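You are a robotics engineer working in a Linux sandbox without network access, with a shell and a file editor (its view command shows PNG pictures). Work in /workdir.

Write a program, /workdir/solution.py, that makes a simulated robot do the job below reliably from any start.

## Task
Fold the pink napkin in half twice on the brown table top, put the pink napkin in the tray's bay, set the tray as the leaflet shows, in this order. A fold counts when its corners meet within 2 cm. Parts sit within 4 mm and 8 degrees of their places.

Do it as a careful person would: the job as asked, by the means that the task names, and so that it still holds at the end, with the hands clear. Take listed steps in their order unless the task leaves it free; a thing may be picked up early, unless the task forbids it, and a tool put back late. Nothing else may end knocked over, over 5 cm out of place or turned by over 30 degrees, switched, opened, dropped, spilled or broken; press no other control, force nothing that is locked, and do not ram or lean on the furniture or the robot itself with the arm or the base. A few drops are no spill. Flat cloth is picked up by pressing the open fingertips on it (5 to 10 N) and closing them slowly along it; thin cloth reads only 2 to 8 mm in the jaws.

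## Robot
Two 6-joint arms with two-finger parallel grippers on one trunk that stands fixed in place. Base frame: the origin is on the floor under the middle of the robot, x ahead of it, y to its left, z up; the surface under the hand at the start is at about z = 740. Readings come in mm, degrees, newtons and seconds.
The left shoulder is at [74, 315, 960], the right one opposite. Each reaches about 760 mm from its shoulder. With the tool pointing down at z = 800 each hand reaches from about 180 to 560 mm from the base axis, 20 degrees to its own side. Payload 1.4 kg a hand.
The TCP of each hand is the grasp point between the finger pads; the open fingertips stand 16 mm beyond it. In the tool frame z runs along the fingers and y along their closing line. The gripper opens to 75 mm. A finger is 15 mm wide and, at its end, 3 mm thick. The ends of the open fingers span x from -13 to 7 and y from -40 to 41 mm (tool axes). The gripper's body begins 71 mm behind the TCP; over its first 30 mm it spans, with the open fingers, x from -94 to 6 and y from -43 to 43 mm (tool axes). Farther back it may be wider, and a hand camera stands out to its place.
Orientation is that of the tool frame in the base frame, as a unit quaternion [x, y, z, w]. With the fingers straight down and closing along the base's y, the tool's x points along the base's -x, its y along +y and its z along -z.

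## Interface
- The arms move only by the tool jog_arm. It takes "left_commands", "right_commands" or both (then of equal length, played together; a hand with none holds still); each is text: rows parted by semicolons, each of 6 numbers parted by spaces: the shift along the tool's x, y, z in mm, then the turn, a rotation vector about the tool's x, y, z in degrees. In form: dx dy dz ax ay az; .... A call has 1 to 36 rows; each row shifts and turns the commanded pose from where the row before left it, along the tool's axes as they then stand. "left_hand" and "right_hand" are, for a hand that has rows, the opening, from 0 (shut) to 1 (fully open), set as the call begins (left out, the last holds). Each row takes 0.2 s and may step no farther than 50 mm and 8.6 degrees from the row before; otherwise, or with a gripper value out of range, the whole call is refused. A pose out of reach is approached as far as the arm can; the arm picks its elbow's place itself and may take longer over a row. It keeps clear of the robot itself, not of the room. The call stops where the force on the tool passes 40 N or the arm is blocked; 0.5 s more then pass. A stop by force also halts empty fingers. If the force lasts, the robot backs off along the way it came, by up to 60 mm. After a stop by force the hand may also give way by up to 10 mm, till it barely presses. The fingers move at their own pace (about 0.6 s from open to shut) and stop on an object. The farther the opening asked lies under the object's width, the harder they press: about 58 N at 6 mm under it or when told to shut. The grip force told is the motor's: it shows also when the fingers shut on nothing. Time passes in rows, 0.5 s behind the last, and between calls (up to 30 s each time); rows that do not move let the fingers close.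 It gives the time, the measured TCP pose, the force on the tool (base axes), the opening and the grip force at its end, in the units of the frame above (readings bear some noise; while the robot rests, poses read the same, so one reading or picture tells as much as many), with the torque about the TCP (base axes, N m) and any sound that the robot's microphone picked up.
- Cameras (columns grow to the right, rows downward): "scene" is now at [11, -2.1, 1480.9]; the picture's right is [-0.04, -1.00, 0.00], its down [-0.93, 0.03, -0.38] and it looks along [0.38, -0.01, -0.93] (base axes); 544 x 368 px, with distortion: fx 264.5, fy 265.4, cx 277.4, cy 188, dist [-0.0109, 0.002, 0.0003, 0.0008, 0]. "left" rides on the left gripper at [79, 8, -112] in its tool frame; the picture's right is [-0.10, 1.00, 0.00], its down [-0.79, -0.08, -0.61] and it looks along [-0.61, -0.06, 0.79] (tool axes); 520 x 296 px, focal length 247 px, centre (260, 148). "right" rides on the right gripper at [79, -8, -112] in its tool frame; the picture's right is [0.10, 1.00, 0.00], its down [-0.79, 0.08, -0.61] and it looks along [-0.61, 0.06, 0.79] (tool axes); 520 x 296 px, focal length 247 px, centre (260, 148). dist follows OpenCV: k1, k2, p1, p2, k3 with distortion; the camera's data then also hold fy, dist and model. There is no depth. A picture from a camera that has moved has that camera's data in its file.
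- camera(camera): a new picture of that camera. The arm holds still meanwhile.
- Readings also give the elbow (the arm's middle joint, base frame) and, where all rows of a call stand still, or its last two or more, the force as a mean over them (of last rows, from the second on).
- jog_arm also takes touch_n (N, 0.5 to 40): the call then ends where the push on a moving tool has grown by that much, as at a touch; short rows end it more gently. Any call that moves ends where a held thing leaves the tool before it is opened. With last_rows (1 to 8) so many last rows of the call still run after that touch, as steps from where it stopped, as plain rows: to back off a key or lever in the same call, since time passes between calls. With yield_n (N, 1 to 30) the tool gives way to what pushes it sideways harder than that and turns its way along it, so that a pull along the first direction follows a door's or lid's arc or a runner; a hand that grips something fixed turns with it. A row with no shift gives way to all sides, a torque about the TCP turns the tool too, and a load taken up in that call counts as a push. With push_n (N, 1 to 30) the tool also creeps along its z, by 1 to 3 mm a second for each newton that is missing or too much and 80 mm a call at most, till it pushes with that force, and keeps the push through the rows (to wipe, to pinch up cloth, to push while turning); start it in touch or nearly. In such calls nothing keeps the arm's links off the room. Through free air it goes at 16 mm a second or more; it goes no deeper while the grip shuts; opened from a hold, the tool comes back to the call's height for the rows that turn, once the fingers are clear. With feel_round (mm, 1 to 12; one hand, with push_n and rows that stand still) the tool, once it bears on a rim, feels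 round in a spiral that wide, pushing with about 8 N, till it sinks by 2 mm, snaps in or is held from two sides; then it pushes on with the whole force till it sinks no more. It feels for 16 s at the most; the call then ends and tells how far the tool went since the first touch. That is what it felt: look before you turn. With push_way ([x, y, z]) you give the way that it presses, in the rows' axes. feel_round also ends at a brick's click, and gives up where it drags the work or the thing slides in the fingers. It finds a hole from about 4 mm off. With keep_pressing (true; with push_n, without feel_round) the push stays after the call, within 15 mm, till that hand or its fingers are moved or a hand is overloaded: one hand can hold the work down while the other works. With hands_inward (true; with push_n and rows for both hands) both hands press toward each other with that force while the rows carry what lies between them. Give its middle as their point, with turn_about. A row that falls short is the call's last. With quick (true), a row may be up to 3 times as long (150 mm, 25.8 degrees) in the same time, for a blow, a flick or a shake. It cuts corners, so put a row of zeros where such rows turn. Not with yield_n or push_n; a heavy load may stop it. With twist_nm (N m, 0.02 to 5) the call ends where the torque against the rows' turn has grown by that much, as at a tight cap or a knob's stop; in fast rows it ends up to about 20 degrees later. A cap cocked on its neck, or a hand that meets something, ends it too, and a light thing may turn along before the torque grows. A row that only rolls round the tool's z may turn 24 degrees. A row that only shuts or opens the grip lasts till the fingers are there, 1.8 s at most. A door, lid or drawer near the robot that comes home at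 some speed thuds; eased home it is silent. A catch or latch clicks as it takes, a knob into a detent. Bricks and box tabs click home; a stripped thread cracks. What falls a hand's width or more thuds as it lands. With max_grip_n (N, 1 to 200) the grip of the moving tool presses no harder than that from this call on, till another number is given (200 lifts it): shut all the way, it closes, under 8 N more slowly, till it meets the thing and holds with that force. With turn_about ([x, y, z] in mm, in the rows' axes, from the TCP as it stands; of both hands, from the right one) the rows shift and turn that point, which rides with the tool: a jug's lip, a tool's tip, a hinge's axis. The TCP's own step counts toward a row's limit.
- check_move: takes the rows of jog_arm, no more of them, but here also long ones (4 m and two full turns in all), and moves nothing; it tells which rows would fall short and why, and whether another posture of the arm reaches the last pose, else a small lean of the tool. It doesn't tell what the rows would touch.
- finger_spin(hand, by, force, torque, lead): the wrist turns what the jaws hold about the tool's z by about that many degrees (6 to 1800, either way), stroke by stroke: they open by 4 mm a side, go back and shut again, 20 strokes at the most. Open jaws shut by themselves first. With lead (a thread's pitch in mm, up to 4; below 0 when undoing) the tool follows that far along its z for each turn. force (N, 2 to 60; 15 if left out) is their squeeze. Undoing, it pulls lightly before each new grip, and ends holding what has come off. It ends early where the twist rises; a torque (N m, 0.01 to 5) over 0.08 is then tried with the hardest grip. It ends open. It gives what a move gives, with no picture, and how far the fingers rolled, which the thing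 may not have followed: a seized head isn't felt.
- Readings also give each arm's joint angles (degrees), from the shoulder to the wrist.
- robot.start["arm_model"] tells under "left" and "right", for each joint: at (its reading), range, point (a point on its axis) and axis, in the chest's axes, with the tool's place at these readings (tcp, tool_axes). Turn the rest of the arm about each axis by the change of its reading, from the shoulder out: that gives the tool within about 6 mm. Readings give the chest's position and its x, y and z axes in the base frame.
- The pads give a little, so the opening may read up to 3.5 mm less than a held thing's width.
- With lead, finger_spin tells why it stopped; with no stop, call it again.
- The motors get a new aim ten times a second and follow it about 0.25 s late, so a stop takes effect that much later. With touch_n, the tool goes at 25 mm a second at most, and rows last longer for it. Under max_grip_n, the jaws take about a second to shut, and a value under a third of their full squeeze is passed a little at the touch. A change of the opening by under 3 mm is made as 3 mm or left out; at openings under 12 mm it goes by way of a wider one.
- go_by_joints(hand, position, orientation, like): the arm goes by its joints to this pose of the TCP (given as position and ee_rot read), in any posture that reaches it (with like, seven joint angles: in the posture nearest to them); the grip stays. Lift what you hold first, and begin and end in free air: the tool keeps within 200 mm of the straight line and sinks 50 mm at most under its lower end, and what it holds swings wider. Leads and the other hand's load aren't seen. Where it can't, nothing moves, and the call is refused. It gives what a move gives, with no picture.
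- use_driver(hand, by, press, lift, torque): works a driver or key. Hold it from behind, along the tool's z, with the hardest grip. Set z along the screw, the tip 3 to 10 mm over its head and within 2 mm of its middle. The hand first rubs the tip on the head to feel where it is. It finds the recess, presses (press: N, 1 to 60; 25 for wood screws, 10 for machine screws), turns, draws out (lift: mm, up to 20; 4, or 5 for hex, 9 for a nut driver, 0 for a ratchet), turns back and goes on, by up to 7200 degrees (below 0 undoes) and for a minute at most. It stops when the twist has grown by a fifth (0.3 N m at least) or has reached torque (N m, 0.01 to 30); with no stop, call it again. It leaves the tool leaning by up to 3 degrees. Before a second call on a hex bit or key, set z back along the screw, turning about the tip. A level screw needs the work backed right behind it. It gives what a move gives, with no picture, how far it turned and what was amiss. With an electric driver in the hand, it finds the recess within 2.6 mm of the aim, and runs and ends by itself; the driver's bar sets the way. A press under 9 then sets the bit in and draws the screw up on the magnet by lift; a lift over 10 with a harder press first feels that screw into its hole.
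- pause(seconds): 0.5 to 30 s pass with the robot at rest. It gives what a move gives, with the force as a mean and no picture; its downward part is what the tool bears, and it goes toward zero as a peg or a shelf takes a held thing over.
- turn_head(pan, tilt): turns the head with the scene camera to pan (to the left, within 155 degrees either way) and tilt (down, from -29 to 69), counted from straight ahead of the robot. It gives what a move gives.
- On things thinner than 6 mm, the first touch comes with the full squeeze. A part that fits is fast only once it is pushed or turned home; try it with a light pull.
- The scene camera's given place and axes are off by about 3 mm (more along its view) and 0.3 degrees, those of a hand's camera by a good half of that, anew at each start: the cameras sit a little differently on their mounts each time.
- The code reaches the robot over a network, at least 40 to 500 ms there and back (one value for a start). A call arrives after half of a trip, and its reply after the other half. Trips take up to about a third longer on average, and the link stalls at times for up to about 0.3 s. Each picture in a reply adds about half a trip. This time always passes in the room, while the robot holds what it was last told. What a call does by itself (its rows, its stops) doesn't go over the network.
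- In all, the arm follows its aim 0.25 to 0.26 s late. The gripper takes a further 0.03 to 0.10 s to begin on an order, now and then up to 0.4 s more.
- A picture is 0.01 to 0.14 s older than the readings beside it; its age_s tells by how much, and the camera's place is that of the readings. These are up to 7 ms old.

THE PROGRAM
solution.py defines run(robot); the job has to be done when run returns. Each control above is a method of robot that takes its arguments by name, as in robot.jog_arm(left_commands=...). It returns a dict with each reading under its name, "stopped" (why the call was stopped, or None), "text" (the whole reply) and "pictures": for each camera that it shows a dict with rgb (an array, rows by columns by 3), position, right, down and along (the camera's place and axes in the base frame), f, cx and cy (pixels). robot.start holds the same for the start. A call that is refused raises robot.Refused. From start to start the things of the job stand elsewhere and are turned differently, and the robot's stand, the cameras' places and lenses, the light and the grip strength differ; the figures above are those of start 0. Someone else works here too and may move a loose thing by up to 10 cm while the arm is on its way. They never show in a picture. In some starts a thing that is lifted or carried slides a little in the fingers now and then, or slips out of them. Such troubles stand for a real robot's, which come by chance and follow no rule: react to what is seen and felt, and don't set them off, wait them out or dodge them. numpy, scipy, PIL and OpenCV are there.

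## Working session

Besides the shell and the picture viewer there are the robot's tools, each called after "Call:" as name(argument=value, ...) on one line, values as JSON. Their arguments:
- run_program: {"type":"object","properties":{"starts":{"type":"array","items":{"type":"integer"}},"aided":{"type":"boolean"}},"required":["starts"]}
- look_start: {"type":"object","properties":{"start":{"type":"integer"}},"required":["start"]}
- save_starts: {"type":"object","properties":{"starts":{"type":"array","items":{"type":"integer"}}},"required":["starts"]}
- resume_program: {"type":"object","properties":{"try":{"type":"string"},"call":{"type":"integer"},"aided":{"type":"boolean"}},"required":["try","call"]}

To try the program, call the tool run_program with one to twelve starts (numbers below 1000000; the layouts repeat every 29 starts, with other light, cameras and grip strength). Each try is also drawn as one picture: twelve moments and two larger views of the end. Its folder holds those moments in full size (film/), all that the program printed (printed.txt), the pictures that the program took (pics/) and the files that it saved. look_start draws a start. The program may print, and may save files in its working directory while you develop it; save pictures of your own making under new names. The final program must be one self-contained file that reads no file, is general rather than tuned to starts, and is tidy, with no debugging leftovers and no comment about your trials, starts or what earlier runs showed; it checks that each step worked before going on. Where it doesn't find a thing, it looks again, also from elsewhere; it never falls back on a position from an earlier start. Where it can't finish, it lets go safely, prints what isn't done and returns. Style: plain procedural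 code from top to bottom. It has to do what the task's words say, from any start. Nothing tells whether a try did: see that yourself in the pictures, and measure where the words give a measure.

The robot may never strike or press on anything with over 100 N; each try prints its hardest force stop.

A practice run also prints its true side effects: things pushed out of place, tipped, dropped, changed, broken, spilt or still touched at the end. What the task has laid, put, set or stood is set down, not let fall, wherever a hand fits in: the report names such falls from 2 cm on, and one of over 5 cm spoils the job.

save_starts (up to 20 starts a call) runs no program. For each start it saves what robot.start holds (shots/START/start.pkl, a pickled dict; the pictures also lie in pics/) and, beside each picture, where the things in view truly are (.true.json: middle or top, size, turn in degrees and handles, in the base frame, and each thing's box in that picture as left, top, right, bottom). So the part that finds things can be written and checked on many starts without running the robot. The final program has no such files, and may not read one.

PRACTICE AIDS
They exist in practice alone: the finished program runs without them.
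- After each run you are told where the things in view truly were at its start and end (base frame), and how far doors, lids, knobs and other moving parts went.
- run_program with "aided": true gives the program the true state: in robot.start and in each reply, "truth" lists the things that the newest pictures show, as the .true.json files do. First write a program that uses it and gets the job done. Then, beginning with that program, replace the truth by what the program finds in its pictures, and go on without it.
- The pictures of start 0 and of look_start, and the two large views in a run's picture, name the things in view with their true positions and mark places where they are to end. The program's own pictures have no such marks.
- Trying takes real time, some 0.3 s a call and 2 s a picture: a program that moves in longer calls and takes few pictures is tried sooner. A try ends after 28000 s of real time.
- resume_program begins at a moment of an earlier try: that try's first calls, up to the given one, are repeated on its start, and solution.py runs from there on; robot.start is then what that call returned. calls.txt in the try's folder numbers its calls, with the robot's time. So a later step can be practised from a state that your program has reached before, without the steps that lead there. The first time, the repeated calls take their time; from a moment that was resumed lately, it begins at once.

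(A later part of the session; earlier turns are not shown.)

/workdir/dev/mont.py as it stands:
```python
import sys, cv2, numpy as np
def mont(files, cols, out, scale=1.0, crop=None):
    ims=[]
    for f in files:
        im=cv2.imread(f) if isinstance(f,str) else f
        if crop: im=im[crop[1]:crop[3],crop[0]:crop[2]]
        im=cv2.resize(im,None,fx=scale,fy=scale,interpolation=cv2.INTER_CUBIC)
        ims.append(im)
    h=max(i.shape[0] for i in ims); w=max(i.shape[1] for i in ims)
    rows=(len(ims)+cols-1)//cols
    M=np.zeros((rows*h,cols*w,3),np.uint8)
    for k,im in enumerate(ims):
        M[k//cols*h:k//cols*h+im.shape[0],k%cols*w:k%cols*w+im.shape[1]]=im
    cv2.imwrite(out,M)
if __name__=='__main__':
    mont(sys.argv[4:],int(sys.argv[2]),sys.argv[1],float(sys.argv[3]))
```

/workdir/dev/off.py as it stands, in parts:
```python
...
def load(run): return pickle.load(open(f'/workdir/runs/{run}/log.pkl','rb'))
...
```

```bash
cd /workdir/dev; cat src/50_parts.py
```

```text
# ---------------------------------------------------------------- taking and setting down

# How a thing is held: heights on its axis, angles of the hand to that axis (the best first),
# and how far toward the fingertips it sits.
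HOLDS = {'flute': ((64, 52, 44, 78, 95), (30, 20, 40, 10, 50, 0, 60), 0),
         'sleeve': ((42, 36), (30, 20, 40, 10, 0, 48, 55), 0),
         'bottle': ((156,), (20, 10, 30, 0, 40, 50, 60, 70), 0),
         'vase': ((45, 36), (35, 45, 25, 15, 0, 55), 0),
         'rose': ((106,), (55, 50, 60, 65), 6),
         'stem': ((62, 48, 30), (83, 98, 68, 113, 53, 125), 9)}
SPINS = turn(Z, np.arange(0, 360, 10))
BACK_OFF = 85.0
SQUEEZE = 35


def girth(kind, grip):
    """The opening with which the fingers hold a thing."""
    if kind == 'rose':
        return 2 * radius_at(kind, grip[2, 3])
    return 2 * radius_at(kind, grip[2, 3] + np.linspace(-12, 40, 14)).max()


def rim_shows(tools, grip, radius):
    """What share of the near rim of a hole below the load the hand's camera sees from each pose."""
    shares = []
    for pose in tools:
        eye, middle = carried(pose, CAMERA[None])[0], place_of(pose @ inv(grip)) + 20 * UP
        rim = middle + radius * level(heading(eye - middle) + np.linspace(-80, 80, 9))
        rays = carried(inv(raised(pose, 20 + HOVER)), rim) - CAMERA
        seen = in_sight(Record(pose=shift(eye + (20 + HOVER) * UP)), rim + UP)
        shares.append((seen & (np.arctan2(-rays[:, 0], rays[:, 2]) > np.radians(7.5))).mean())
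    return np.array(shares)


def best_poses(hand, thing, poses, grip, width, rises):
    """Tool poses for this grip on a thing at any of these poses, with their ratings and rooms."""
    tools = (poses[:, None] @ SPINS @ grip).reshape(-1, 4, 4)
    order = np.repeat(np.arange(len(poses)), len(SPINS))
    slack = np.min([leeway(hand, way) for way in (tools, raised(tools, rises[-1]), tools @ shift([0, 0, -BACK_OFF]))], 0)
    usable = (slack > 3) & (tools[:, 2, 2] < -0.2) & (abs(tools[:, 2, 1]) < 0.35)
    tools, order, slack = tools[usable], order[usable], slack[usable]
    ways = [tools @ shift([0, 0, -back]) for back in (0, 25, 55, BACK_OFF)] + [raised(tools, rise) for rise in rises]
    room = clearance(hand, np.array(ways), width, but=[thing], table=13, fittings=10,
                     other=parking_pose(OTHER[hand])).min(0)
    twist = abs(joints_for(hand, tools)[:, 4:] - [90, 0]).sum(1)
    rating = np.minimum(room, 12) + 0.2 * np.minimum(room, 25) + 0.3 * np.minimum(slack, 12)
    return tools, rating - 0.02 * twist - 0.1 * order - 20 * abs(tools[:, 2, 1]), room


def plan_move(hand, thing, goals, holds=None, rise=25, hole=None):
    """The grip, and the tool poses at which to take a thing and to set it down at one of the goals."""
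    heights, angles, out = holds or HOLDS[thing.kind]
    plans = []
    for (rank, height), (second_rank, angle) in product(enumerate(heights), enumerate(angles)):
        grip = tool_pose([0, 0, height], 0, angle) @ shift([4, 0, -out])
        held = load_balls(Record(kind=thing.kind, pose=inv(grip)))
        if held[held[:, 0] > -100, 2].min() < -67:
            continue
        for spare in (24, 13):
            width = min(girth(thing.kind, grip) + spare, JAWS)
            takes, rating, room = best_poses(hand, thing, thing.pose[None], grip, width, [25])
            if room.max(initial=0) > 9:
                break
        if room.max(initial=0) < 3:
            continue
        puts, put_rating, put_room = best_poses(hand, thing, goals, grip, girth(thing.kind, grip) + 8, [rise / 2, rise])
        if put_room.max(initial=0) > 1:
            if hole:
                put_rating += 20 * np.minimum(rim_shows(puts, grip, hole), 0.8)
            score = rating.max() + put_rating.max() - 1.5 * rank - second_rank + 0.1 * spare
            plans.append(Record(score=score, grip=grip, width=width, take=takes[rating.argmax()],
                                put=puts[put_rating.argmax()], rooms=(room[rating.argmax()], put_room[put_rating.argmax()])))
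    return max(plans, key=lambda plan: plan.score, default=None)


def free_spots(thing, around, reach=100):
    """Places on the table near a point that are clear of everything else, the nearest first."""
    spots = cells(around - reach, around + reach, 25).reshape(-1, 3)
    gaps = [spots[:, 0] - WORLD.table_front + 20, gap_to_fittings(spots + 10 * UP)]
    gaps += [gap_to_thing(other, spots + 10 * UP) for other in WORLD.things if other is not thing]
    spots = spots[np.min(gaps, 0) > 90]
    return spots[norm(spots[:, :2] - around, axis=1).argsort()]


def take(hand, thing, plan):
    """Look at a thing from close by, take it and lift it a little."""
    arm, before = ARM[hand], thing.pose
    reach_for(hand, plan.take @ shift([0, 0, -BACK_OFF]), 3, **{hand + '_hand': plan.width / JAWS})
    agree = refit([look(hand)], thing)
    dbg('confirm %.2f' % agree, place_of(thing.pose - before))  # DEV
    if agree < 0.35:
        raise Mishap('the %s is not where it was' % thing.kind)
    grip = thing.pose @ inv(before) @ plan.take
    grip = raised(grip, max(0, TABLE + 1 - carried(grip, hand_balls(plan.width)[:, :3])[:, 2].min()))
    glide(hand, grip @ shift([0, 0, -24]), 12, within=2)
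    glide(hand, grip, 5, free=upright(thing))
    open_to(hand, 0, 9, max_grip_n=SQUEEZE)
    width = girth(thing.kind, plan.grip)
    tell('gripped', hand, thing, width)  # DEV
    if not max(2, width - 9) < arm.width < width + 6:
        raise Mishap('the fingers have missed the %s' % thing.kind)
    held = inv(tool(hand)) @ thing.pose @ inv(before) @ plan.take @ inv(plan.grip)
    held[1, 3] -= place_of(held @ shift([0, 0, plan.grip[2, 3]]))[1]
    arm.load = Record(kind=thing.kind, pose=held, thing=thing, width=arm.width)
    WORLD.things = [other for other in WORLD.things if other is not thing]
    lifted = raised(tool(hand), 18)
    glide(hand, lifted, 5)
    settle({hand: lifted}, 4)


def fit_load(hand, views):
    """See how the load sits in the hand. It may slide between the pads and swing about their middle."""
    load = ARM[hand].load
    pose, agree = fit_thing(views, load, tool(hand) @ load.pose, [3, 1.2, 3.5, 1, 4, 1], tool(hand))
    dbg('  load %.2f' % agree, place_of(pose - tool(hand) @ load.pose), 'tilt', np.degrees(np.arcsin(pose[:2, 2])))  # DEV
    if agree > 0.3:
        load.pose = inv(tool(hand)) @ pose
    return agree > 0.3


def let_go(hand):
    """Open the fingers a little and draw them back."""
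    arm = ARM[hand]
    if arm.load:
        WORLD.things.append(arm.load.thing)
    arm.load = None
    open_to(hand, arm.width + 10, 5)
    follow({hand: line(tool(hand), tool(hand) @ shift([0, 0, -BACK_OFF]), 8)}, free=False)
    renew_aim(hand)


def set_down(hand, goal):
    load = ARM[hand].load
    reach_for(hand, raised(goal, 16) @ inv(load.pose), 3)
    fit_load(hand, [look(hand)])
    tell('over spot', hand, load.thing)  # DEV
    glide(hand, raised(goal, -3) @ inv(load.pose), 3.5, free=False)
    load.thing.pose, load.thing.shown = goal, 0
    let_go(hand)
    if refit([look(hand)], load.thing) < 0.35:
        raise Mishap('the %s has not stayed where it was put' % load.kind)


def relay_point():
    return np.array([max(WORLD.table_front + 120, 400), WORLD.tray[1, 3] + 270])


def hand_over(thing):
    """The left hand puts a thing where the right one can take it."""
    if thing.kind == 'rose':
        grip = tool_pose([0, 0, 106], 0, 55) @ shift([0, 0, -6])
        goals = np.array([lying_pose('rose', spot, yaw) for yaw in range(0, 360, 30)
                          for spot in free_spots(thing, relay_point() - [30, 20])[:12:2]])
        rated = np.array([best_poses('right', thing, pose[None], grip, 58, [25])[1].max(initial=0) for pose in goals])
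        plan = plan_move('left', thing, goals[np.argsort(-rated)[:min(14, (rated > 10).sum())]], HOLDS['stem'])
    else:
        plan = plan_move('left', thing, shift(free_spots(thing, relay_point())[:3]))
    show_plan('left', thing, plan)  # DEV
    if plan is None:
        raise Mishap('no hand can take the %s' % thing.kind)
    take('left', thing, plan)
    set_down('left', plan.put @ inv(plan.grip))


# ---------------------------------------------------------------- setting the tray

# The leaflet's steps: the thing, its hole, how high over the hole's floor it rests and enters,
# and by how much its rounded foot looks farther off than it is.
STEPS = [Record(kind=kind, hole=hole, rest=rest, rim=rim, beyond=beyond) for kind, hole, rest, rim, beyond in (
    ('sleeve', 'sleeve', 0, 20, 2.1), ('bottle', 'sleeve', 4, 44, 0), ('vase', 'vase', 0, 20, 1.3),
    ('rose', 'vase', 4, 84, 0), ('flute', 'left flute', 0, 20, 1.2), ('flute', 'right flute', 0, 20, 1.2))]
HOVER = 17.0


def seat_pose(step, height):
    return WORLD.tray @ shift([HOLE_X, HOLES[step.hole][0], TRAY_FLOOR + height])


def load_pose():
    return tool('right') @ ARM['right'].load.pose


def foot():
    return place_of(load_pose())


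def move_load(poses):
    follow({'right': np.array(poses) @ inv(ARM['right'].load.pose)}, free=False)


def sighting(view, point, across, along):
    """A point with the weight that a picture gives it: more across the line of sight than along it."""
    ray = unit(point - place_of(view.pose))
    return point, (np.eye(3) - np.outer(ray, ray)) / across ** 2 + np.outer(ray, ray) / along ** 2


def fuse(sightings):
    return np.linalg.solve(sum(weight for _, weight in sightings), sum(weight @ point for point, weight in sightings))


def find_mouth(view, step, mouth, across):
    """A sighting, if there is one, of the mouth that the right hand's load is to enter."""
    view = hide(view, [Record(kind=step.kind, pose=load_pose())])
    if step.kind in step.hole:
        point, share = find_hole(hide(view, WORLD.things), mouth, HOLES[step.hole][1])
        dbg('  hole %.2f' % share, point - mouth)  # DEV
        return [sighting(view, point, across, 50)] * int(share > 0.14)
    holder = next(thing for thing in WORLD.things if thing.kind == step.hole)
    pose, agree = fit_thing([view], holder, shift(mouth - step.rim * UP), [6, 6, 5, 0.7, 0.7, 0.7], shift(mouth))
    dbg('  holder', view.camera, '%.2f' % agree, place_of(pose @ shift(step.rim * UP)) - mouth)  # DEV
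    return [sighting(view, place_of(pose @ shift(step.rim * UP)), across, 6)] * int(agree > 0.22)


def watch(step, mouth):
    """The left hand's picture of the right hand's load, shifted into agreement with the right hand."""
    view, load = look('left'), ARM['right'].load
    pose, agree = fit_thing([view], load, load_pose(), [6, 6, 6, 2, 4, 2], tool('right'))
    dbg('  watch %.2f' % agree, place_of(pose) - foot())  # DEV
    view.pose = shift(place_of(tool('right') - pose @ inv(load.pose))) @ view.pose
    return view if agree > 0.3 else None


def run_up(goal, lead):
    """The joints stick, so come down on a pose from above, again and again until it is met.

    lead is how far the command has to lie beside the goal; gives what it has become.
    """
    for attempt in range(5):
        aim = shift(lead) @ goal
        move_load([*line(load_pose(), raised(aim, 26), 10), *line(raised(aim, 26), aim, 4.5)])
        miss = foot() - place_of(goal)
        dbg('  run up', miss)  # DEV
        if norm(miss[:2]) < 1.0 + 0.15 * attempt:
            break
        lead = lead - miss * [1, 1, 0.4] * (0.9 if attempt == 0 else 0.6)
    return lead


def lower(aim, lead, floor):
    """Let the load down in small steps, over a pose, until something bears it or it is below a floor."""
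    height, lags = foot()[2], []
    while foot()[2] > floor:
        height -= 2.5
        move_load([raised(shift(lead) @ aim, height - aim[2, 3])])
        lags.append(foot()[2] - height)
        if lags[-1] > min(lags) + 3.8:
            break
    dbg('  lags', np.array(lags))  # DEV


def wobble(aim, lead, angle):
    """Rock the load round on its foot under a light push, so that it works its way into a hole."""
    centre = raised(shift(lead) @ aim, foot()[2] - aim[2, 3])
    swings = np.interp(np.arange(28), [-1, 3, 18, 27], [0, angle, angle, 0])[:, None] * level(45 * np.arange(28))
    ARM['right'].push = -PUSH * UP
    move_load(nudged(centre, centre, np.c_[0 * swings, swings]))
    ARM['right'].push = np.zeros(3)


def insert(step, spin):
    """Put the right hand's load into its place, turned by spin."""
    arm, into_rail, full = ARM['right'], step.kind in step.hole, step.rim - step.rest
    mouth, ahead = place_of(seat_pose(step, step.rim)), level(heading((spin @ inv(arm.load.pose))[:3, 2]))
    known, seen, lead = [(mouth, np.eye(3) / 7 ** 2)], [], np.zeros(3)
    if not into_rail:
        reach_for('right', shift(mouth + HOVER * UP - 90 * ahead) @ spin @ inv(arm.load.pose), 4)
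        known += find_mouth(look('right'), step, mouth, 1.5)
    mouth = fuse(known)
    reach_for('right', shift(mouth + (HOVER + 3) * UP) @ spin @ inv(arm.load.pose), 3)
    if not into_rail:
        peek('left', mouth + 10 * UP, 0, 45, distance=270, room=35, slant=22)
    for attempt in range(8):
        views = [look('right')]
        if not into_rail:
            views += filter(None, [watch(step, mouth)])
        fit_load('right', views)
        seen = find_mouth(views[-1], step, mouth, 0.4) or seen
        mouth = fuse(known + seen)
        tell_aim(step, mouth, ahead)  # DEV
        if into_rail and attempt == 0:
            aim = shift(mouth - 10 * ahead) @ spin
            move_load(line(load_pose(), raised(aim, 9), 4))
            lower(aim, lead, mouth[2] - 15)
            tell_depth('touch', step, mouth)  # DEV
            known.append((foot(), np.outer(UP, UP) / 0.3 ** 2))
            mouth = fuse(known + seen)
        else:
            aim = shift(mouth + step.beyond * ahead) @ spin
            lead = run_up(raised(aim, 7), lead)
            for _ in range(3):
                lower(aim, lead, mouth[2] - full - 8)
                tell_depth('low', step, mouth, aim)  # DEV
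                depth = mouth[2] - foot()[2]
                if depth > full - 5:
                    return release(step)
                wobble(aim, lead, np.degrees(DIP / radius_at(step.kind, 10)) * (step.kind != 'rose'))
                tell_depth('wob', step, mouth, aim)  # DEV
                if mouth[2] - foot()[2] < depth + 2:
                    break
        move_load(line(load_pose(), raised(load_pose(), mouth[2] + HOVER - foot()[2]), 5))
        glide('right', shift(mouth + HOVER * UP) @ spin @ inv(arm.load.pose), 5, within=4)
    raise Mishap('the %s does not go in' % step.kind)


def release(step):
    thing = ARM['right'].load.thing
    move_load([load_pose()])
    thing.pose = seat_pose(step, step.rest)
    thing.seat = inv(WORLD.tray) @ thing.pose
    let_go('right')
    look('right'); tell('free', 'right', thing, step)  # DEV


PUSH, DIP = 2.0, 1.6


def set_part(step):
    for _ in range(3):
        survey()
        loose = [thing for thing in WORLD.things if thing.kind == step.kind and thing.seat is None]
        if not loose:
            raise Mishap('the %s is not to be seen' % step.kind)
        thing = min(loose, key=lambda thing: thing.pose[1, 3])
        if thing.pose[1, 3] < relay_point()[1] + 120:
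            plan = plan_move('right', thing, seat_pose(step, step.rest)[None], rise=step.rim + 20,
                             hole=HOLES[step.hole][1] if step.kind in step.hole else None)
            show_plan('right', thing, plan)  # DEV
            if plan and plan.rooms[0] > 7:
                take('right', thing, plan)
                return insert(step, turn(Z, heading((plan.put @ inv(plan.grip))[:3, 0])))
        hand_over(thing)
    raise Mishap('the right hand cannot take the %s' % step.kind)


def free_hands():
    """After a mishap: set down what is still held, and take both hands up."""
    for hand, arm in ARM.items():
        arm.push = np.zeros(3)
        if arm.load and holds_load(arm):
            thing = arm.load.thing
            thing.pose = tool(hand) @ arm.load.pose
            glide(hand, raised(tool(hand), 30), 8)
            spot = free_spots(thing, relay_point())[0]
            turned = turn(Z, heading(thing.pose[:3, 0]) + bearing(hand, spot) - bearing(hand, place_of(thing.pose)))
            set_down(hand, shift(spot) @ turned)
        elif arm.load or tool(hand)[2, 3] < TABLE + 200:
            if arm.load:
                arm.load.thing.pose = shift(place_of(tool(hand) @ arm.load.pose) * [1, 1, 0] + TABLE * UP)
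            let_go(hand)


def persist(action, *arguments):
    """Do a step, and try it again after a mishap."""
    for attempt in range(5):
        try:
            if attempt:
                free_hands()
                survey(anew=True)
            return action(*arguments)
        except Mishap as mishap:
            print('Trying again: %s.' % mishap)
            dbg('MISHAP', mishap)  # DEV
    raise Mishap('giving up')
```

```bash
cd /workdir/dev; cat src/40_napkin.py; cat x25.py
```

```text
# ---------------------------------------------------------------- the napkin

NAPKIN = 324.0
PINCH_WIDTH = 50.0
# Where the hands take the strip, from the right end of its crease: (across, along).
CREASE_HOLD, CORNER_HOLD = np.array([16.0, 36, 0]), np.array([126.0, 20, 0])


def flat_pose(point, yaw):
    return shift([point[0], point[1], TABLE]) @ turn(Z, yaw)


def napkin_outline():
    view = look('scene')
    return on_plane(view, napkin_edge(view), TABLE + 2)


def edge_at(points, axis, way, low=-999, high=999):
    """Where an outline ends along an axis, going this way, between two values of the other axis."""
    reach = way * points[(points[:, 1 - axis] > low) & (points[:, 1 - axis] < high), axis]
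    return way * np.median(reach[reach > np.percentile(reach, 97) - 14]) if len(reach) > 3 else np.nan


def napkin_frame(outline):
    """The level pose in the middle of the near edge, with the napkin's depth and width."""
    frame = flat_pose(outline.mean(0), (cv2.minAreaRect(outline[:, :2].astype(np.float32))[2] + 45) % 90 - 45)
    for _ in range(2):
        local = carried(inv(frame), outline)
        right, left = (edge_at(local, Y, way) for way in (-1, 1))
        inner = (right + left) / 2
        nears = edge_at(local, X, -1, right, inner), edge_at(local, X, -1, inner, left)
        skew = np.degrees(2 * (nears[0] - nears[1]) / (left - right))
        frame = frame @ shift([np.mean(nears), inner, 0]) @ turn(Z, skew)
    return frame, edge_at(carried(inv(frame), outline), X, 1), left - right


def tip_pose(point, yaw, pitch):
    """The tool pose whose fingertips touch down at this point."""
    pose = tool_pose(point, yaw, pitch)
    lean = (UP @ pose[..., :3, :3])[..., :1]
    return pose @ shift(np.array([1.5, 0, 0]) - FINGERTIP + np.clip(lean / 0.1, -1, 1) * [7.5, 0, 0])


def leaning(pose, toward, angle):
    """The pose with the hand leant over toward a heading, about its fingertips."""
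    tip = shift(place_of(pose @ shift(FINGERTIP))) @ turn(Z, toward)
    return tip @ turn(Y, angle) @ inv(tip) @ pose


def eased(hand, path):
    """The path with the hand leant toward its shoulder wherever the joints need that."""
    tilts, back = np.arange(0, 56, 4), bearing(hand, place_of(path)) + 180
    slack = np.minimum(leeway(hand, leaning(path, back, tilts[:, None])), 8)
    need = gaussian_filter1d(maximum_filter1d(tilts[slack.argmax(0)], 7).astype(float), 1.3)
    return leaning(path, back, need)


def room_for_both(paths, width=12):
    return min(clearance(hand, paths[hand][::2], width, table=20, other=paths[OTHER[hand]][::2]).min()
               for hand in SIDE)


def room_on_table(frame, low, high):
    """How far a patch keeps from the table's front edge and from all that stands on the table."""
    points = carried(frame, np.array(list(product(*np.linspace(low, high, 12).T, [8]))))
    gaps = [points[:, 0] - WORLD.table_front, gap_to_fittings(points)]
    return np.min(gaps + [gap_to_thing(thing, points) for thing in WORLD.things])


def approach(hand, pose, width, height=25):
    open_to(hand, width)
    if not travel(hand, raised(pose, height), within=1.5):
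        raise Mishap('the %s hand finds no way to the napkin' % hand)


def lift_off(hands, height=22):
    for hand in hands:
        ARM[hand].push = np.zeros(3)
    follow({hand: line(tool(hand), raised(tool(hand), height), count=5) for hand in hands}, free=False)
    for hand in hands:
        renew_aim(hand)


def pinch(grips, force=7):
    """Press the open fingertips on the cloth and close them along it."""
    follow({hand: line(tool(hand), raised(grip, 8), count=4) for hand, grip in grips.items()})
    follow({hand: line(raised(grip, 8), raised(grip, -2), count=4) for hand, grip in grips.items()}, free=False)
    for hand in grips:
        ARM[hand].push = -force * UP
    follow({hand: [raised(grip, -2)] for hand, grip in grips.items()}, free=False)
    jog({hand: np.zeros((14, 6)) for hand in grips}, push_n=force, **{hand + '_hand': 0.0 for hand in grips})
    lift_off(grips, 12)


def holds_cloth(hand):
    return 1.0 < ARM[hand].width < 14


def line_across(outline, row):
    """The level pose in the middle of the line this far from the near edge, and the line's length."""
    near, _, width = napkin_frame(outline)
    local, ends = carried(inv(near), outline), []
    for side in (1, -1):
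        x = edge_at(local, X, -1, *sorted(side * (width / 2 - np.array([14, 50])))) + row
        ends.append([x, edge_at(local, Y, side, x - 25, x + 25), 0])
    left, right = carried(near, np.array(ends))
    return flat_pose((left + right) / 2, heading(left - right) - 90), norm(left - right)


def lay_paths(start, end, width, hang, way, lean, pitches):
    """Paths that lift the napkin by a line across it and lay it down again, this line leading."""
    paths = {}
    for (hand, side), pitch in zip(SIDE.items(), pitches):
        grip = tip_pose([0, side * (width / 2 - 11), 1], -90 * side, pitch)
        held = leaning(shift([0, side * max(2, 160 - width / 2), 0]) @ grip, 180, lean)
        keys = [start @ raised(grip, 12), start @ shift([(way > 0) * 80, 0, hang + 45]) @ held]
        keys += [end @ shift([-way * back, 0, height]) @ held for back, height
                 in ((hang + TAUT + 10, hang + 45), (hang + TAUT - 5, hang + 10), (TAUT, 14), (0, 7))]
        counts = int(hang / 12), 10, 6, int(hang / 9), 6
        paths[hand] = np.concatenate([[start @ grip]] + [line(*leg, count=count) for *leg, count
                                                         in zip(keys, keys[1:], counts)])
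        paths[hand][1:] = eased(hand, paths[hand][1:])
    return paths


def plan_lay(start, ends, width, hang, way, leans):
    """The paths to the first of these ends that leave the hands room."""
    choices = []
    for hand, side in SIDE.items():
        pitches = np.array([0, 10, 20, 30, -6, -14, -25, -35])
        grips = start @ tip_pose(np.tile([0, side * (width / 2 - 11), 1.0], (8, 1)), -90 * side, pitches)
        room = clearance(hand, grips, PINCH_WIDTH, table=20, other=parking_pose(OTHER[hand]))
        choices.append(pitches[(room > 7) & (leeway(hand, grips) > 4)])
    pairs = sorted(product(choices[0], choices[1][:2]), key=norm)
    for end, lean, pitches in product(ends[:8], leans, pairs):
        paths = lay_paths(start, end, width, hang, way, lean, pitches)
        if room_for_both(paths) > 7:
            dbg('lay', pose_step(end)[[0, 1, 5]], np.array(pitches), lean)  # DEV
            return paths
    return None


def lift_and_lay(paths, width, draw_off):
    for hand, path in paths.items():
        approach(hand, path[0], width)
    pinch({hand: path[0] for hand, path in paths.items()})
    r4('pinched')  # DEV
    assert all(holds_cloth(hand) for hand in SIDE)
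    n = len(paths['left']); k = n - (6 + (27 if n > 60 else 15))  # DEV
    follow({hand: path[1:k - 6] for hand, path in paths.items()}); r4('hang')  # DEV
    follow({hand: path[k - 6:-6] for hand, path in paths.items()}); r4('down')  # DEV
    follow({hand: path[-6:] for hand, path in paths.items()})
    r4('laid')  # DEV
    jog({hand: np.zeros((3, 6)) for hand in SIDE}, left_hand=16 / JAWS, right_hand=16 / JAWS)
    follow({hand: lines([path[-1], shift(draw_off) @ path[-1], shift(draw_off + 45 * UP) @ path[-1]], 8)
            for hand, path in paths.items()})
    for hand in SIDE:
        park(hand)
    r4('free')  # DEV


def places_to_lay(near, goal_x, low, high, rate):
    """Level poses in line with the napkin whose patch has room, the best rated first."""
    ends = [near @ shift([goal_x - near[0, 3] + x, y, 0]) @ turn(Z, yaw)
            for x, y, yaw in product(range(-40, 81, 20), range(-8, 25, 8), (0, -heading(near[:3, 0])))]
    rooms = np.array([room_on_table(end, low, high) for end in ends])
    rated = [(rate(end) + min(room, 15), end) for end, room in zip(ends, rooms) if room > -2]
    return [end for _, end in sorted(rated, key=lambda entry: -entry[0])]


def turn_napkin_over():
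    """Its corners nest best when the folds are made from its other side."""
    start, width = line_across(napkin_outline(), NAPKIN / 6)
    hang = NAPKIN * 5 / 6 - PINCH_WIDTH / 2
    goal_x = max(WORLD.table_front + 22 + hang, 520)
    dbg('line', pose_step(start)[[0, 1, 5]], width)  # DEV
    ends = places_to_lay(start, goal_x, (-hang - 5, -width / 2), (22, width / 2),
                         lambda end: -0.2 * abs(end[0, 3] - goal_x))
    lift_and_lay(plan_lay(start, ends, width, hang, 1, (0, 15, 30)), PINCH_WIDTH, np.array([FLIPOFF, 0, 3]))


def first_fold():
    outline = napkin_outline()
    start, width = line_across(outline, NAPKIN / 2)
    dbg('line', pose_step(start)[[0, 1, 5]], width, 'depth', napkin_frame(outline)[1])  # DEV
    hang = (NAPKIN - PINCH_WIDTH) / 2
    ends = places_to_lay(start, 380, (-14, -width / 2), (NAPKIN / 2, width / 2),
                         lambda end: min(hold_room(end @ shift([-10, -width / 2, 0])), 14) - 0.1 * abs(end[0, 3] - 385))
    lift_and_lay(plan_lay(start, ends, width, hang, -1, (30, 15)), PINCH_WIDTH, np.array([-30, 0, 3]))


def scoop_pose(point, yaw, lean, width, swing=0):
    """The hand on its side, with its lower fingertip at this point."""
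    pose = tool_pose(point, yaw, lean, 90) @ turn(Y, swing) @ shift([1.5, width / 2, -16])
    return raised(pose, point[2] - carried(pose, finger_points(width, -1))[:, 2].min())


def hold_poses(strip):
    """Where the left hand scoops the crease, and where the right one goes under the end and stops."""
    return (strip @ scoop_pose(CREASE_HOLD, YN, LN, 30),
            strip @ scoop_pose([ENTER, CORNER_HOLD[1] + NLEFT * 0.7, 0], 102, 40, 50, -15),
            strip @ scoop_pose(CORNER_HOLD, 102, 40, 50, -15))


def hold_room(strip):
    crease, entry, corner = hold_poses(strip)
    left = np.array([shift(-30 * strip[:3, 0]) @ crease, crease])
    right = np.array([shift(-30 * strip[:3, 1] + 8 * UP) @ entry, corner])
    return min(clearance(hand, poses, 40, table=20, other=parking_pose(OTHER[hand])).min()
               for hand, poses in zip(SIDE, (left, right)))


def feel_table(hand, pose):
    """Touch down at a pose on the table. Gives how much higher the table seems there."""
    follow({hand: line(tool(hand), raised(pose, -10), count=8)}, free=False)
    return carried(tool(hand), finger_points(ARM[hand].width, -1))[:, 2].min() - TABLE


def slide_to(hand, goal):
    """Slide a fingertip along the table, making up for what friction holds it back."""
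    follow({hand: line(tool(hand), goal, 5)}, free=False)
    aim = goal
    for _ in range(3):
        miss = np.minimum(place_of(goal - tool(hand)), [99, 99, 0])
        if norm(miss) > 2:
            aim = shift(0.7 * miss) @ aim
            follow({hand: [aim]}, free=False)


def clamp(hand, pose, width):
    """Bring the upper finger down on what lies on the lower one."""
    end = pose @ shift([0, 6 - width / 2, 0])
    follow({hand: line(pose, end, count=3)}, free=False, **{hand + '_hand': 12 / JAWS})
    open_to(hand, 0, 4)
    return holds_cloth(hand)


def scoop(hand, pose, width, run_up):
    """Slide the lower finger under a crease and take it."""
    start = shift(-run_up) @ pose
    approach(hand, start, width, 18)
    pose = raised(pose, feel_table(hand, start))
    slide_to(hand, pose)
    return clamp(hand, raised(pose, 3), width)


def take_strip_end():
    """The left hand lifts the crease, so that the right one gets under both layers of the end."""
    outline = napkin_outline()
    near, _, width = napkin_frame(outline)
    local = carried(inv(near), outline)
    end = edge_at(local, Y, -1, 40, 140)
    strip = near @ shift([edge_at(local, X, -1, end + 15, end + 60) - 4, end, 0])
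    across, along = strip[:3, 0], strip[:3, 1]
    crease, entry, corner = hold_poses(strip)
    dbg('strip', pose_step(strip)[[0, 1, 5]], 'A', carried(inv(strip), C()[1:3]).ravel(), 'room', hold_room(strip))  # DEV
    assert scoop('left', crease, 30, 30 * across)
    r4('crease')  # DEV
    held = tool('left')
    glide('left', shift(LIFT * UP + NLEFT * along + NFAR * across) @ leaning(held, heading(along), TILT), 8)
    start = shift(-32 * along + 8 * UP) @ entry
    approach('right', start, 50)
    follow({'right': lines([tool('right'), start, raised(entry, 3)], 7)})
    height = feel_table('right', entry) + 2
    glide('right', raised(entry, height), 6)
    r4('in')  # DEV
    follow({'right': line(tool('right'), raised(corner, height), count=16),
            'left': line(tool('left'), raised(held, 4), count=16)})
    assert clamp('right', raised(corner, height), 50)
    r4('corner')  # DEV
    return strip


def fingertips(hand):
    return place_of(tool(hand) @ shift(FINGERTIP - [1.5, 0, 0]))


def carry_paths(strip, goals):
    """Arcs over the strip's middle. The left hand rolls, as when turning a page."""
    angles = np.linspace(0, np.pi, 37)[1:]
    shares, paths = 0.35 * (1 - np.cos(angles)) + 0.3 * angles / np.pi, {}
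    for hand, goal in goals.items():
        start = fingertips(hand)
        height = ARC * norm(goal - start) / 2 - 20
        points = start + np.outer(shares, goal - start) + np.outer(height * np.sin(angles), UP)
        yaw = heading(strip[:3, 0])
        if hand == 'left':
            turned = np.clip((angles / np.pi - 0.05) / 0.8, 0, 1)
            poses = tool_pose(points, yaw + YN + (YEND - YN) * turned, LN + 15 * np.sin(angles), 90 + (ROLL - 90) * turned)
        else:
            poses = tool_pose(points, yaw + 102, 40 - 25 * shares, 90) @ turn(Y, -15)
        paths[hand] = eased(hand, poses @ shift([1.5, 0, 0] - FINGERTIP))
    return paths


def second_fold(strip):
    across, along = strip[:3, 0], strip[:3, 1]
    pull = -PULL * along + 35 * UP
    follow({hand: lines([tool(hand), raised(tool(hand), 25), shift(pull) @ tool(hand)], 7) for hand in SIDE})
    r4('pulled')  # DEV
    local = carried(inv(strip), napkin_outline())
    end = edge_at(local, Y, 1, 60, 150) - 4
    side = edge_at(local, X, 1, end - 70, end - 10) - NAPKIN / 2
    dbg('end', side, end, 'true', carried(inv(strip), C()[[0, 3]]).mean(0) - [162, 0, 0], 'tips', carried(inv(strip), np.array([fingertips(h) for h in SIDE]))[:, :2].ravel())  # DEV
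    goals = carried(strip, np.array([[side + CREASE_HOLD[0], end - CREASE_HOLD[1] - NSHORT, 26],
                                     [side + CORNER_HOLD[0] + 5, end - CORNER_HOLD[1] - FSHORT, 12]]))
    paths = carry_paths(strip, dict(zip(SIDE, goals)))
    dbg('carry room', room_for_both(paths, 2))  # DEV
    follow({hand: path[:20] for hand, path in paths.items()})
    r4('apex')  # DEV
    follow({hand: path[20:] for hand, path in paths.items()})
    look('right');r4('landed')  # DEV
    jog({hand: np.zeros((3, 6)) for hand in SIDE}, left_hand=14 / JAWS, right_hand=14 / JAWS)
    ways = {'left': [-32 * across + 8 * UP, -36 * across + 50 * UP], 'right': [SWEEP * along + 14 * UP, SWEEP * along + 55 * UP]}
    follow({hand: lines([path[-1]] + [shift(by) @ path[-1] for by in ways[hand]], 6) for hand, path in paths.items()})
    r4('open')  # DEV
    for hand in SIDE:
        park(hand)
    r4('folded')  # DEV


def drag_path(grip, goal):
    """Low over the tray's wall, so that the napkin trails flat behind its crease."""
    by = place_of(goal - grip) * [1, 1, 0]
    keys = [grip, shift(DRAGH * UP + 30 * unit(by)) @ grip, shift(DRAGH * UP - 50 * unit(by)) @ raised(goal, -TRAY_FLOOR), goal]
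    return eased('right', lines(keys, 9))


def put_napkin_in_bay():
    outline = napkin_outline()
    frame = flat_pose(outline.mean(0), heading(WORLD.tray[:3, 0]))
    local = carried(inv(frame), outline)
    near, far = (edge_at(local, X, way) for way in (-1, 1))
    crease = frame @ shift([(near + far) / 2, edge_at(local, Y, -1, near + 50, far - 50), 0])
    dbg('quarter', place_of(crease), far - near, edge_at(local, Y, 1) - edge_at(local, Y, -1))  # DEV
    anchor = crease @ tip_pose([0, 95, 0], -90, 25)
    approach('left', anchor, 0, 40)
    follow({'left': line(tool('left'), raised(anchor, 4), 6)}, free=False)
    ARM['left'].push = -3 * UP
    follow({'left': [raised(anchor, 4)]}, free=False)
    r4('anchored')  # DEV
    grip = crease @ scoop_pose([0, 20, 0], 90, 40, 50)
    held = scoop('right', grip, 50, 36 * crease[:3, 1])
    look('right');r4('scooped')  # DEV
    lift_off(['left'], 50)
    assert held
    goal = WORLD.tray @ shift([-35, -85, TRAY_FLOOR + 3]) @ inv(crease) @ grip @ shift([0, -19, 0])
    path = drag_path(tool('right'), goal)
    follow({'right': path[:len(path) // 2]})
    look('right');r4('half')  # DEV
    follow({'right': path[len(path) // 2:]})
    look('right');r4('there')  # DEV
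    open_to('right', 16)
    away = -crease[:3, 1]
    follow({'right': lines([path[-1], shift(24 * away + 8 * UP) @ path[-1], shift(30 * away + 60 * UP) @ path[-1]], 6)})
    for hand in SIDE:
        park(hand)
    r4('in bay')  # DEV
YN,LN,ENTER,LIFT,NLEFT,NFAR,TILT,ARC,YEND,ROLL,PULL,NSHORT,FSHORT,SWEEP,DRAGH,TAUT,FLIPOFF=-20,40,55,42,12,10,30,0.85,-12,-75,75,4,6,15,36,40,12
def body(robot):
    if START<0: prologue(robot,False)
    else: restore()
    truth_world();WORLD.table_front=WORLD.tray[0,3]-180
    if START<1: turn_napkin_over();checkpoint('flip')
    if START<2: first_fold();checkpoint('fold1')
    if STOP<3: return look('scene')
    if START<3: WORLD.strip=take_strip_end();checkpoint('held')
    if START<4: second_fold(WORLD.strip);checkpoint('fold2')
    put_napkin_in_bay();look('scene')
```

```bash
cd /workdir/runs; grep -h "CHECKPOINT" 063_start7/dbg.txt 055_start12/dbg.txt 057_start12/dbg.txt | tr '\n' ';'; echo; cat /tmp/a.py; nproc; ls 063_start7
```

```text
#46 t109 CHECKPOINT cal;#105 t229 CHECKPOINT p1;#175 t349 CHECKPOINT p2;#229 t455 CHECKPOINT p3;#326 t634 CHECKPOINT p4;#420 t808 CHECKPOINT p5;#473 t916 CHECKPOINT p6;#37 t76 CHECKPOINT cal;#60 t147 CHECKPOINT flip;#85 t219 CHECKPOINT fold1;#106 t263 CHECKPOINT held;#117 t292 CHECKPOINT fold2;#37 t74 CHECKPOINT cal;#65 t150 CHECKPOINT flip;#92 t221 CHECKPOINT fold1;
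import pickle,glob,numpy as np,os
seen=set()
for f in sorted(glob.glob('/workdir/runs/*/log.pkl')):
    try: L=pickle.load(open(f,'rb'))
    except Exception: continue
    run=f.split('/')[3];last={};first={}
    for i,l in enumerate(L):
        r=l[2]
        if not isinstance(r,dict): continue
        if r.get('stopped') and 'left the tool' in r['stopped']: print(run,i,'LEFT TOOL t',r['clock'])
        for t in r.get('truth') or []:
            k=t['name'].split()[-1]
            if k in('flute','top','bay'): continue
            c=np.array(t.get('centre',t.get('top')))
            if k in last and k not in first:
                d=np.linalg.norm((c-last[k][0])[:2])
                if d>6:
                    first[k]=1
                    if 20<d<130 and abs(c[2]-last[k][0][2])<2 and (k!='napkin' or t['lies_open']>0.97) and (run[4:],k) not in seen: seen.add((run[4:],k));print(run,k,'moved',(c-last[k][0]).astype(int),'between t',last[k][1],r['clock'])
            last[k]=(c,r['clock'])
2
calls.txt
ck_cal.pkl
ck_p1.pkl
ck_p2.pkl
ck_p3.pkl
ck_p4.pkl
ck_p5.pkl
ck_p6.pkl
dbg.txt
film
film.png
log.pkl
pics
printed.txt
solution.py
```

View /workdir/start0/pics/000_scene.png

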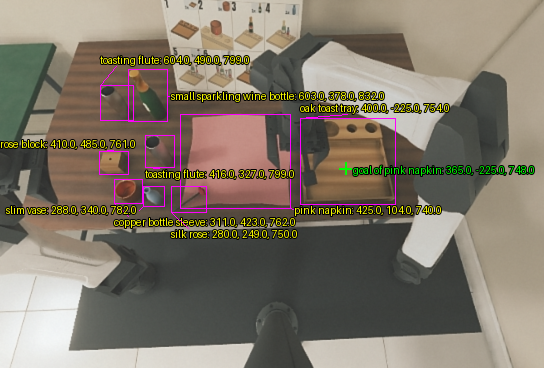

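```bash
cd /workdir/dev; cat > /tmp/a.py <<'E'
import pickle,glob,numpy as np,os
seen=set()
for f in sorted(glob.glob('/workdir/runs/*/log.pkl')):
    try: L=pickle.load(open(f,'rb'))
    except Exception: continue
    run=f.split('/')[3];last={};first={};clock=0
    for i,l in enumerate(L):
        r=l[2]
        if not isinstance(r,dict): continue
        clock=r.get('clock',clock)
        if r.get('stopped') and 'left the tool' in r['stopped']: print(run,i,'LEFT TOOL t',clock)
        for t in r.get('truth') or []:
            k=t['name'].split()[-1]
            if k in('flute','top','bay'): continue
            c=np.array(t.get('centre',t.get('top')))
            if k in last and k not in first:
                d=np.linalg.norm((c-last[k][0])[:2])
                if d>6:
                    first[k]=1
                    if 20<d<130 and abs(c[2]-last[k][0][2])<2 and (k!='napkin') and (run[4:],k) not in seen: seen.add((run[4:],k));print(run,k,'moved',(c-last[k][0]).astype(int),'between t',last[k][1],clock)
            last[k]=(c,clock)
E
python3 /tmp/a.py 2>&1 | tail -40; grep -il "someone" ../runs/*/printed.txt | head
```

```text
013_start20 68 LEFT TOOL t 142.4
022_start2 11 LEFT TOOL t 115.8
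055_start19 54 LEFT TOOL t 130.1
055_start2 50 LEFT TOOL t 105.5
060_start18 58 LEFT TOOL t 118.6
061_start20 137 LEFT TOOL t 224.6
061_start20 leaflet moved [70 15  0] between t 376.6 378.8
061_start20 rose moved [22  7  0] between t 530.1 531.8
063_start2 128 LEFT TOOL t 256.5
063_start20 219 LEFT TOOL t 438.8
```

```bash
cd /workdir/dev; cat > /tmp/a.py <<'E'
import pickle,glob,numpy as np,os
for f in sorted(glob.glob('/workdir/runs/*/log.pkl')):
    try: L=pickle.load(open(f,'rb'))
    except Exception: continue
    run=f.split('/')[3];last={};clock=0;low=1e9;lows=[]
    for i,l in enumerate(L):
        r=l[2]
        if not isinstance(r,dict): continue
        clock=r.get('clock',clock)
        if 'left_position' in r: lows.append((clock,np.array(r['left_position']),np.array(r['right_position'])))
        T=r.get('truth') or []
        for t in T:
            k=t['name'].split()[-1]
            if k in('top','bay'): continue
            c=np.array(t.get('centre',t.get('top')))
            if k=='flute':
                o=last.setdefault('F',[])
                d=[np.linalg.norm((c-p[0])[:2]) for p in o]
                if len(o)<2 and (not d or min(d)>30): o.append((c,clock));continue
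                j=int(np.argmin(d));p=o[j];o[j]=(c,clock)
            else:
                p=last.get(k);last[k]=(c,clock)
                if p is None: continue
            d=np.linalg.norm((c-p[0])[:2])
            if d>12:
                near=min([min(np.linalg.norm(a-p[0]),np.linalg.norm(b-p[0]),np.linalg.norm(a-c),np.linalg.norm(b-c)) for tt,a,b in lows if tt>=p[1]-0.1] or [0])
                if k=='napkin': near=min([min(a[2],b[2])-740 for tt,a,b in lows if tt>=p[1]-0.1] or [0])*2 if p[0][2]<745 else 0
                if near>90: print(run,k,(c-p[0]).astype(int),'t',p[1],clock,'near',int(near))
E
python3 /tmp/a.py 2>&1 | tail -40; tail -12 ../runs/061_start20/printed.txt | cut -c1-400
```

```text
063_start21 flute [ 172 -184   14] t 986.7 986.7 near 119
063_start21 flute [-172  184  -14] t 986.7 986.7 near 119
063_start21 flute [ -19 -189   -5] t 1064.6 1064.6 near 115
063_start21 flute [ 19 189   5] t 1064.6 1065.5 near 114
063_start21 flute [ -19 -189   -5] t 1065.5 1065.5 near 114
063_start21 flute [ 19 189   5] t 1065.5 1065.5 near 114
063_start21 flute [ -19 -189   -5] t 1065.5 1065.5 near 114
063_start21 flute [ 19 189   5] t 1065.5 1069.6 near 114
063_start21 flute [ -19 -189   -5] t 1069.6 1069.6 near 429
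063_start21 flute [ 19 189   5] t 1069.6 1070.4 near 428
063_start21 flute [ -19 -189   -5] t 1070.4 1070.4 near 428
063_start21 flute [ 19 189   5] t 1070.4 1070.4 near 428
063_start21 flute [ -19 -189   -5] t 1070.4 1070.4 near 428
063_start7 flute [-149  162   -7] t 846.0 846.0 near 102
063_start7 flute [ 149 -162    7] t 846.0 846.8 near 102
063_start7 flute [-149  162   -7] t 846.8 846.8 near 102
063_start7 flute [ 149 -162    7] t 846.8 846.8 near 102
063_start7 flute [-149  162   -7] t 846.8 846.8 near 102
063_start7 flute [ 149 -162    7] t 846.8 851.6 near 102
063_start7 flute [-149  162   -7] t 851.6 851.6 near 531
063_start7 flute [ 149 -162    7] t 851.6 852.5 near 531
063_start7 flute [-149  162   -7] t 852.5 852.5 near 531
063_start7 flute [ 149 -162    7] t 852.5 852.5 near 531
063_start7 flute [-149  162   -7] t 852.5 852.5 near 531
063_start7 flute [ 149 -162    7] t 852.5 858.3 near 93
063_start7 flute [-149  162   -7] t 858.3 858.3 near 93
063_start7 flute [ 149 -162    7] t 858.3 858.3 near 93
063_start7 flute [-149  162   -7] t 858.3 858.3 near 93
063_start7 flute [  -1 -205    0] t 915.6 915.6 near 94
063_start7 flute [  1 205   0] t 915.6 916.4 near 93
063_start7 flute [  -1 -205    0] t 916.4 916.4 near 93
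063_start7 flute [  1 205   0] t 916.4 916.4 near 93
063_start7 flute [  -1 -205    0] t 916.4 916.4 near 93
063_start7 flute [  1 205   0] t 916.4 921.5 near 93
063_start7 flute [  -1 -205    0] t 921.5 921.5 near 423
063_start7 flute [  1 205   0] t 921.5 922.4 near 422
063_start7 flute [  -1 -205    0] t 922.4 922.4 near 422
063_start7 flute [  1 205   0] t 922.4 922.4 near 422
063_start7 flute [  -1 -205    0] t 922.4 922.4 near 422
064_start21 bottle [  1 -46 -14] t 1002.9 1011.2 near 107
```

```bash
cd /workdir/dev; python3 /tmp/a.py 2>&1 | awk '!s[$1 $2]++' | grep -v flute | tail -30; python3 /tmp/a.py 2>&1 | awk '!s[$1 $2]++' | grep flute | awk '{print $1,$(NF-3)}' | tr '\n' ';'; echo; cat ../runs/061_start20/printed.txt | cut -c1-300 | tail; grep -B3 -A3 "t37[0-9] " ../runs/061_start20/dbg.txt | cut -c1-150
```

```text
007_start8 tray [-9  9  0] t 65.3 68.4 near 194
013_start21 tray [-10 -20   0] t 201.5 204.2 near 152
049_start21 tray [18  1  0] t 207.0 211.4 near 181
061_start20 leaflet [70 15  0] t 376.6 378.8 near 246
063_start2 bottle [  23 -119  -66] t 796.9 805.7 near 110
064_start21 bottle [  1 -46 -14] t 1002.9 1011.2 near 107
055_start7 135.0;063_start2 1586.2;063_start21 972.9;063_start7 846.0;
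#196 t315 lifted bottle true-est [-3  4 -1] tilt 1 yaw -21.0 w 25.3
#228 t352 hover bottle true-est [-1  0  0] tilt 0 yaw -51.0 c-ref [-2 -1  7] w 25.4
#230 t355 down 7.7 bottle true-est [ 0  0 -1] tilt 1 yaw -51.0 c-ref [4 0 0] w 25.4
#231 t373 clock: 373.4
left_position: [441.8, -117.0, 901.3]
left_ee_rot: [0.425, 0.871, -0.089, 0.231]
left_ft_force: [-0.9, 0.9, -0.5]
--
left_gripper_width: 35.6
left_grasp_force: 0.0
left_joint angles: [48.0, 55.5, 0.0, 42.9, 53.0, 9
#232 t373 felt bottle true-est [-6 -4  3] tilt 2 yaw -52.0 c-ref [5 3 0] w 25.4
#234 t377 home bottle true-est [-31  -8   4] tilt 11 yaw -53.0 c-ref [36 10 41] w 25.4
#239 t383 free bottle true-est [113 118 -77] tilt 90 yaw 141.0 c-ref [113 118 -77] w 35.4
#239 t383 CHECKPOINT p2
#240 t383 plan right vase h 45.0 p 35.0 w 56.0 at [305 267 785] 70 to [ 551 -314  793] 80 [41.5 15.9]
```

```bash
cd /workdir/dev; cat > /tmp/b.py <<'E'
import pickle,glob,numpy as np
for run in '013_start20 022_start2 055_start19 055_start2 060_start18 061_start20 063_start2 063_start20'.split():
    L=pickle.load(open('/workdir/runs/%s/log.pkl'%run,'rb'))
    R=[(l[0],l[1],l[2]) for l in L if isinstance(l[2],dict) and 'left_position' in l[2]]
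    held={'left':None,'right':None};ev=[];tot=0
    for n,kw,r in R:
        for h in held:
            f=r[h+'_grasp_force']>5 and r[h+'_gripper_width']>0.9
            if f and held[h] is None: held[h]=(r['clock'],np.array(r[h+'_position']))
            if not f and held[h] is not None:
                slip=bool(r.get('stopped')) and 'left the' in r['stopped']
                ev.append('%s%.0f%s'%(h[0],r['clock']-held[h][0],('!SLIP d=%s'%(np.array(r[h+'_position'])-held[h][1]).astype(int) if slip else '')));held[h]=None
    print(run,' '.join(ev))
E
python3 /tmp/b.py; python3 mont.py m.png 2 1 $(ls ../runs/055_start2/pics/*.png | tail -1) $(ls ../runs/055_start19/pics/*.png | tail -1); grep -A3 -B3 "left the" ../runs/055_start{2,19}/dbg.txt | cut -c1-190
```

```text
013_start20 
022_start2 
055_start19 
055_start2 
060_start18 l7!SLIP d=[-29  41  85]
061_start20 l16 r45 l3!SLIP d=[ 8  1 38] l16 r69 l12 r50 l17
063_start2 l12 r39 l15 r6!SLIP d=[  90 -246   69] l15 r26 l11 r94 l19 r174
063_start20 l21 r37 l17 r41 l11 r57!SLIP d=[ 144 -308   28] l12
../runs/055_start2/dbg.txt-#35 t66 cal right 7 [ 0.3 -0.8  2.1  2.7  0.2  0.1 20.2  0.8  0.2 -4.2  0.8  3.6] miss 0.38
../runs/055_start2/dbg.txt-#37 t74 CHECKPOINT cal
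../runs/055_start2/dbg.txt-#38 t74 lay [564.  -44.4  -0. ] [-6  0] 0
../runs/055_start2/dbg.txt:#50 t106 STOPPED stopped in row 4 (right hand): the held thing left the tool; the commanded pose is now the measured one {}
../runs/055_start2/dbg.txt-#52 t107 pinched c0 [322 121 741] c3 [262   8   0] c1 [ -37 -312    0] c2-c1 [321  -2   1] top 23.0 [1.6, 0.0]
--
../runs/055_start19/dbg.txt-#35 t82 cal right 7 [-0.2 -0.8  2.4  0.9 -0.3 -1.3  7.5 -0.1  0.2 -5.2 -1.2  2.9] miss 0.37
../runs/055_start19/dbg.txt-#37 t90 CHECKPOINT cal
../runs/055_start19/dbg.txt-#38 t90 lay [ 514.1 -109.8    0. ] [-6  0] 0
../runs/055_start19/dbg.txt:#54 t130 STOPPED stopped in row 4 (right hand): the held thing left the tool; the commanded pose is now the measured one {}
../runs/055_start19/dbg.txt-#56 t132 pinched c0 [269  65 748] c3 [260  -7  -7] c1 [ -47 -296   -7] c2-c1 [310 -34   2] top 16.0 [1.8, 0.0]
```

View /workdir/dev/m.png

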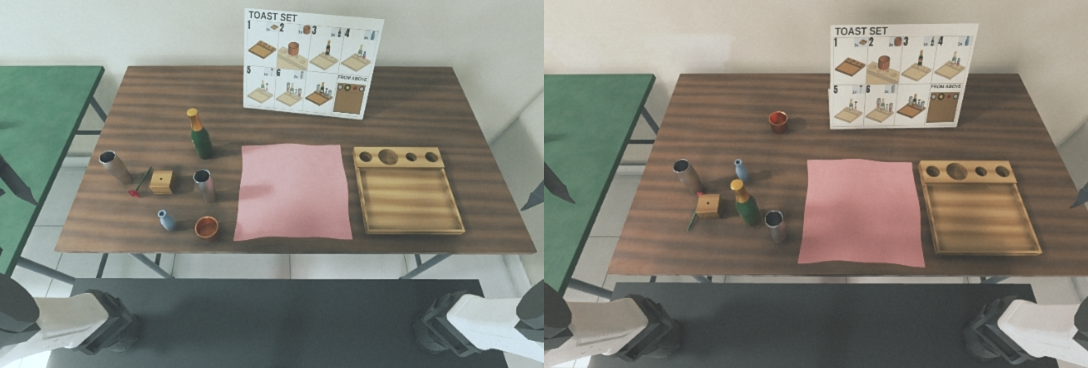

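```bash
cd /workdir/runs; grep -A2 -B4 "left the" 013_start20/dbg.txt 022_start2/dbg.txt | cut -c1-200; grep -l "left the" */dbg.txt; grep -c "pinched" */dbg.txt | grep -v ":0" | tr '\n' ' '
```

```text
013_start20/dbg.txt-#56 t111 clear [24.6]
013_start20/dbg.txt-#59 t116 corner [324.  -81.1 742. ] [ 347.4 -113.9  742. ]
013_start20/dbg.txt-#63 t124 pressed [-0.2 -0.2  0.8  0.3 -0.2  0.3] [ 0.1 -0.5  7.2]
013_start20/dbg.txt-#67 t141 closed [-0.6  2.4  1.  -0.4 -0.1  0.3] 0.0 18.5
013_start20/dbg.txt:#68 t142 STOPPED stopped in row 4 (right hand): the held thing left the tool; the commanded pose is now the measured one {}
013_start20/dbg.txt-#69 t143 lifted [ 0.  -0.6 -6.6  0.2  0.   0.1] 0.0 18.5
013_start20/dbg.txt-#70 t143 pinch NAP [[339, 174, 744], [326, -77, 741], [647, -89, 742], [639, 235, 741]] top 763.0 open 1.0
--
022_start2/dbg.txt-#42 t83 fold plan [25.  25.   0.   0.  60.  30.  25.4] room 15.7
022_start2/dbg.txt-#50 t106 pressed [(array([ 1. ,  1.3,  2.6, -0.2, -0.1]), array([ 1. , -1.2,  7.2])), (array([-2.1, -0.3,  2.2,  0.2, -0.5]), array([1.4, 0.1, 7.8]))]
022_start2/dbg.txt-#51 t114 closed [(array([ 1.1, -1. ,  2.9,  0.5, -0.2]), 1.4, 3.1), (array([-1.8,  1. ,  2. , -0.2, -0.2]), 1.4, 60.0)]
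022_start2/dbg.txt-#51 t114 lens near far left right [324. 323. 316. 273.]
022_start2/dbg.txt:#52 t116 STOPPED stopped in row 5 (left hand): the held thing left the tool; the commanded pose is now the measured one {}
013_start20/dbg.txt
022_start2/dbg.txt
055_start19/dbg.txt
055_start2/dbg.txt
060_start18/dbg.txt
061_start20/dbg.txt
063_start2/dbg.txt
063_start20/dbg.txt
019_start2/dbg.txt:2 032_start20/dbg.txt:1 033_start21/dbg.txt:1 034_start20/dbg.txt:1 035_start21/dbg.txt:1 036_start20/dbg.txt:1 037_start21/dbg.txt:1 045_start20/dbg.txt:1 046_start21/dbg.txt:1 054_start21/dbg.txt:2 055_start12/dbg.txt:2 055_start15/dbg.txt:1 055_start19/dbg.txt:1 055_start2/dbg.txt:1 055_start20/dbg.txt:2 055_start21/dbg.txt:2 055_start5/dbg.txt:1 055_start7/dbg.txt:2 057_start12/dbg.txt:2 057_start19/dbg.txt:2 057_start2/dbg.txt:2 057_start20/dbg.txt:2 058_start2/dbg.txt:1 059_start20/dbg.txt:1 
```

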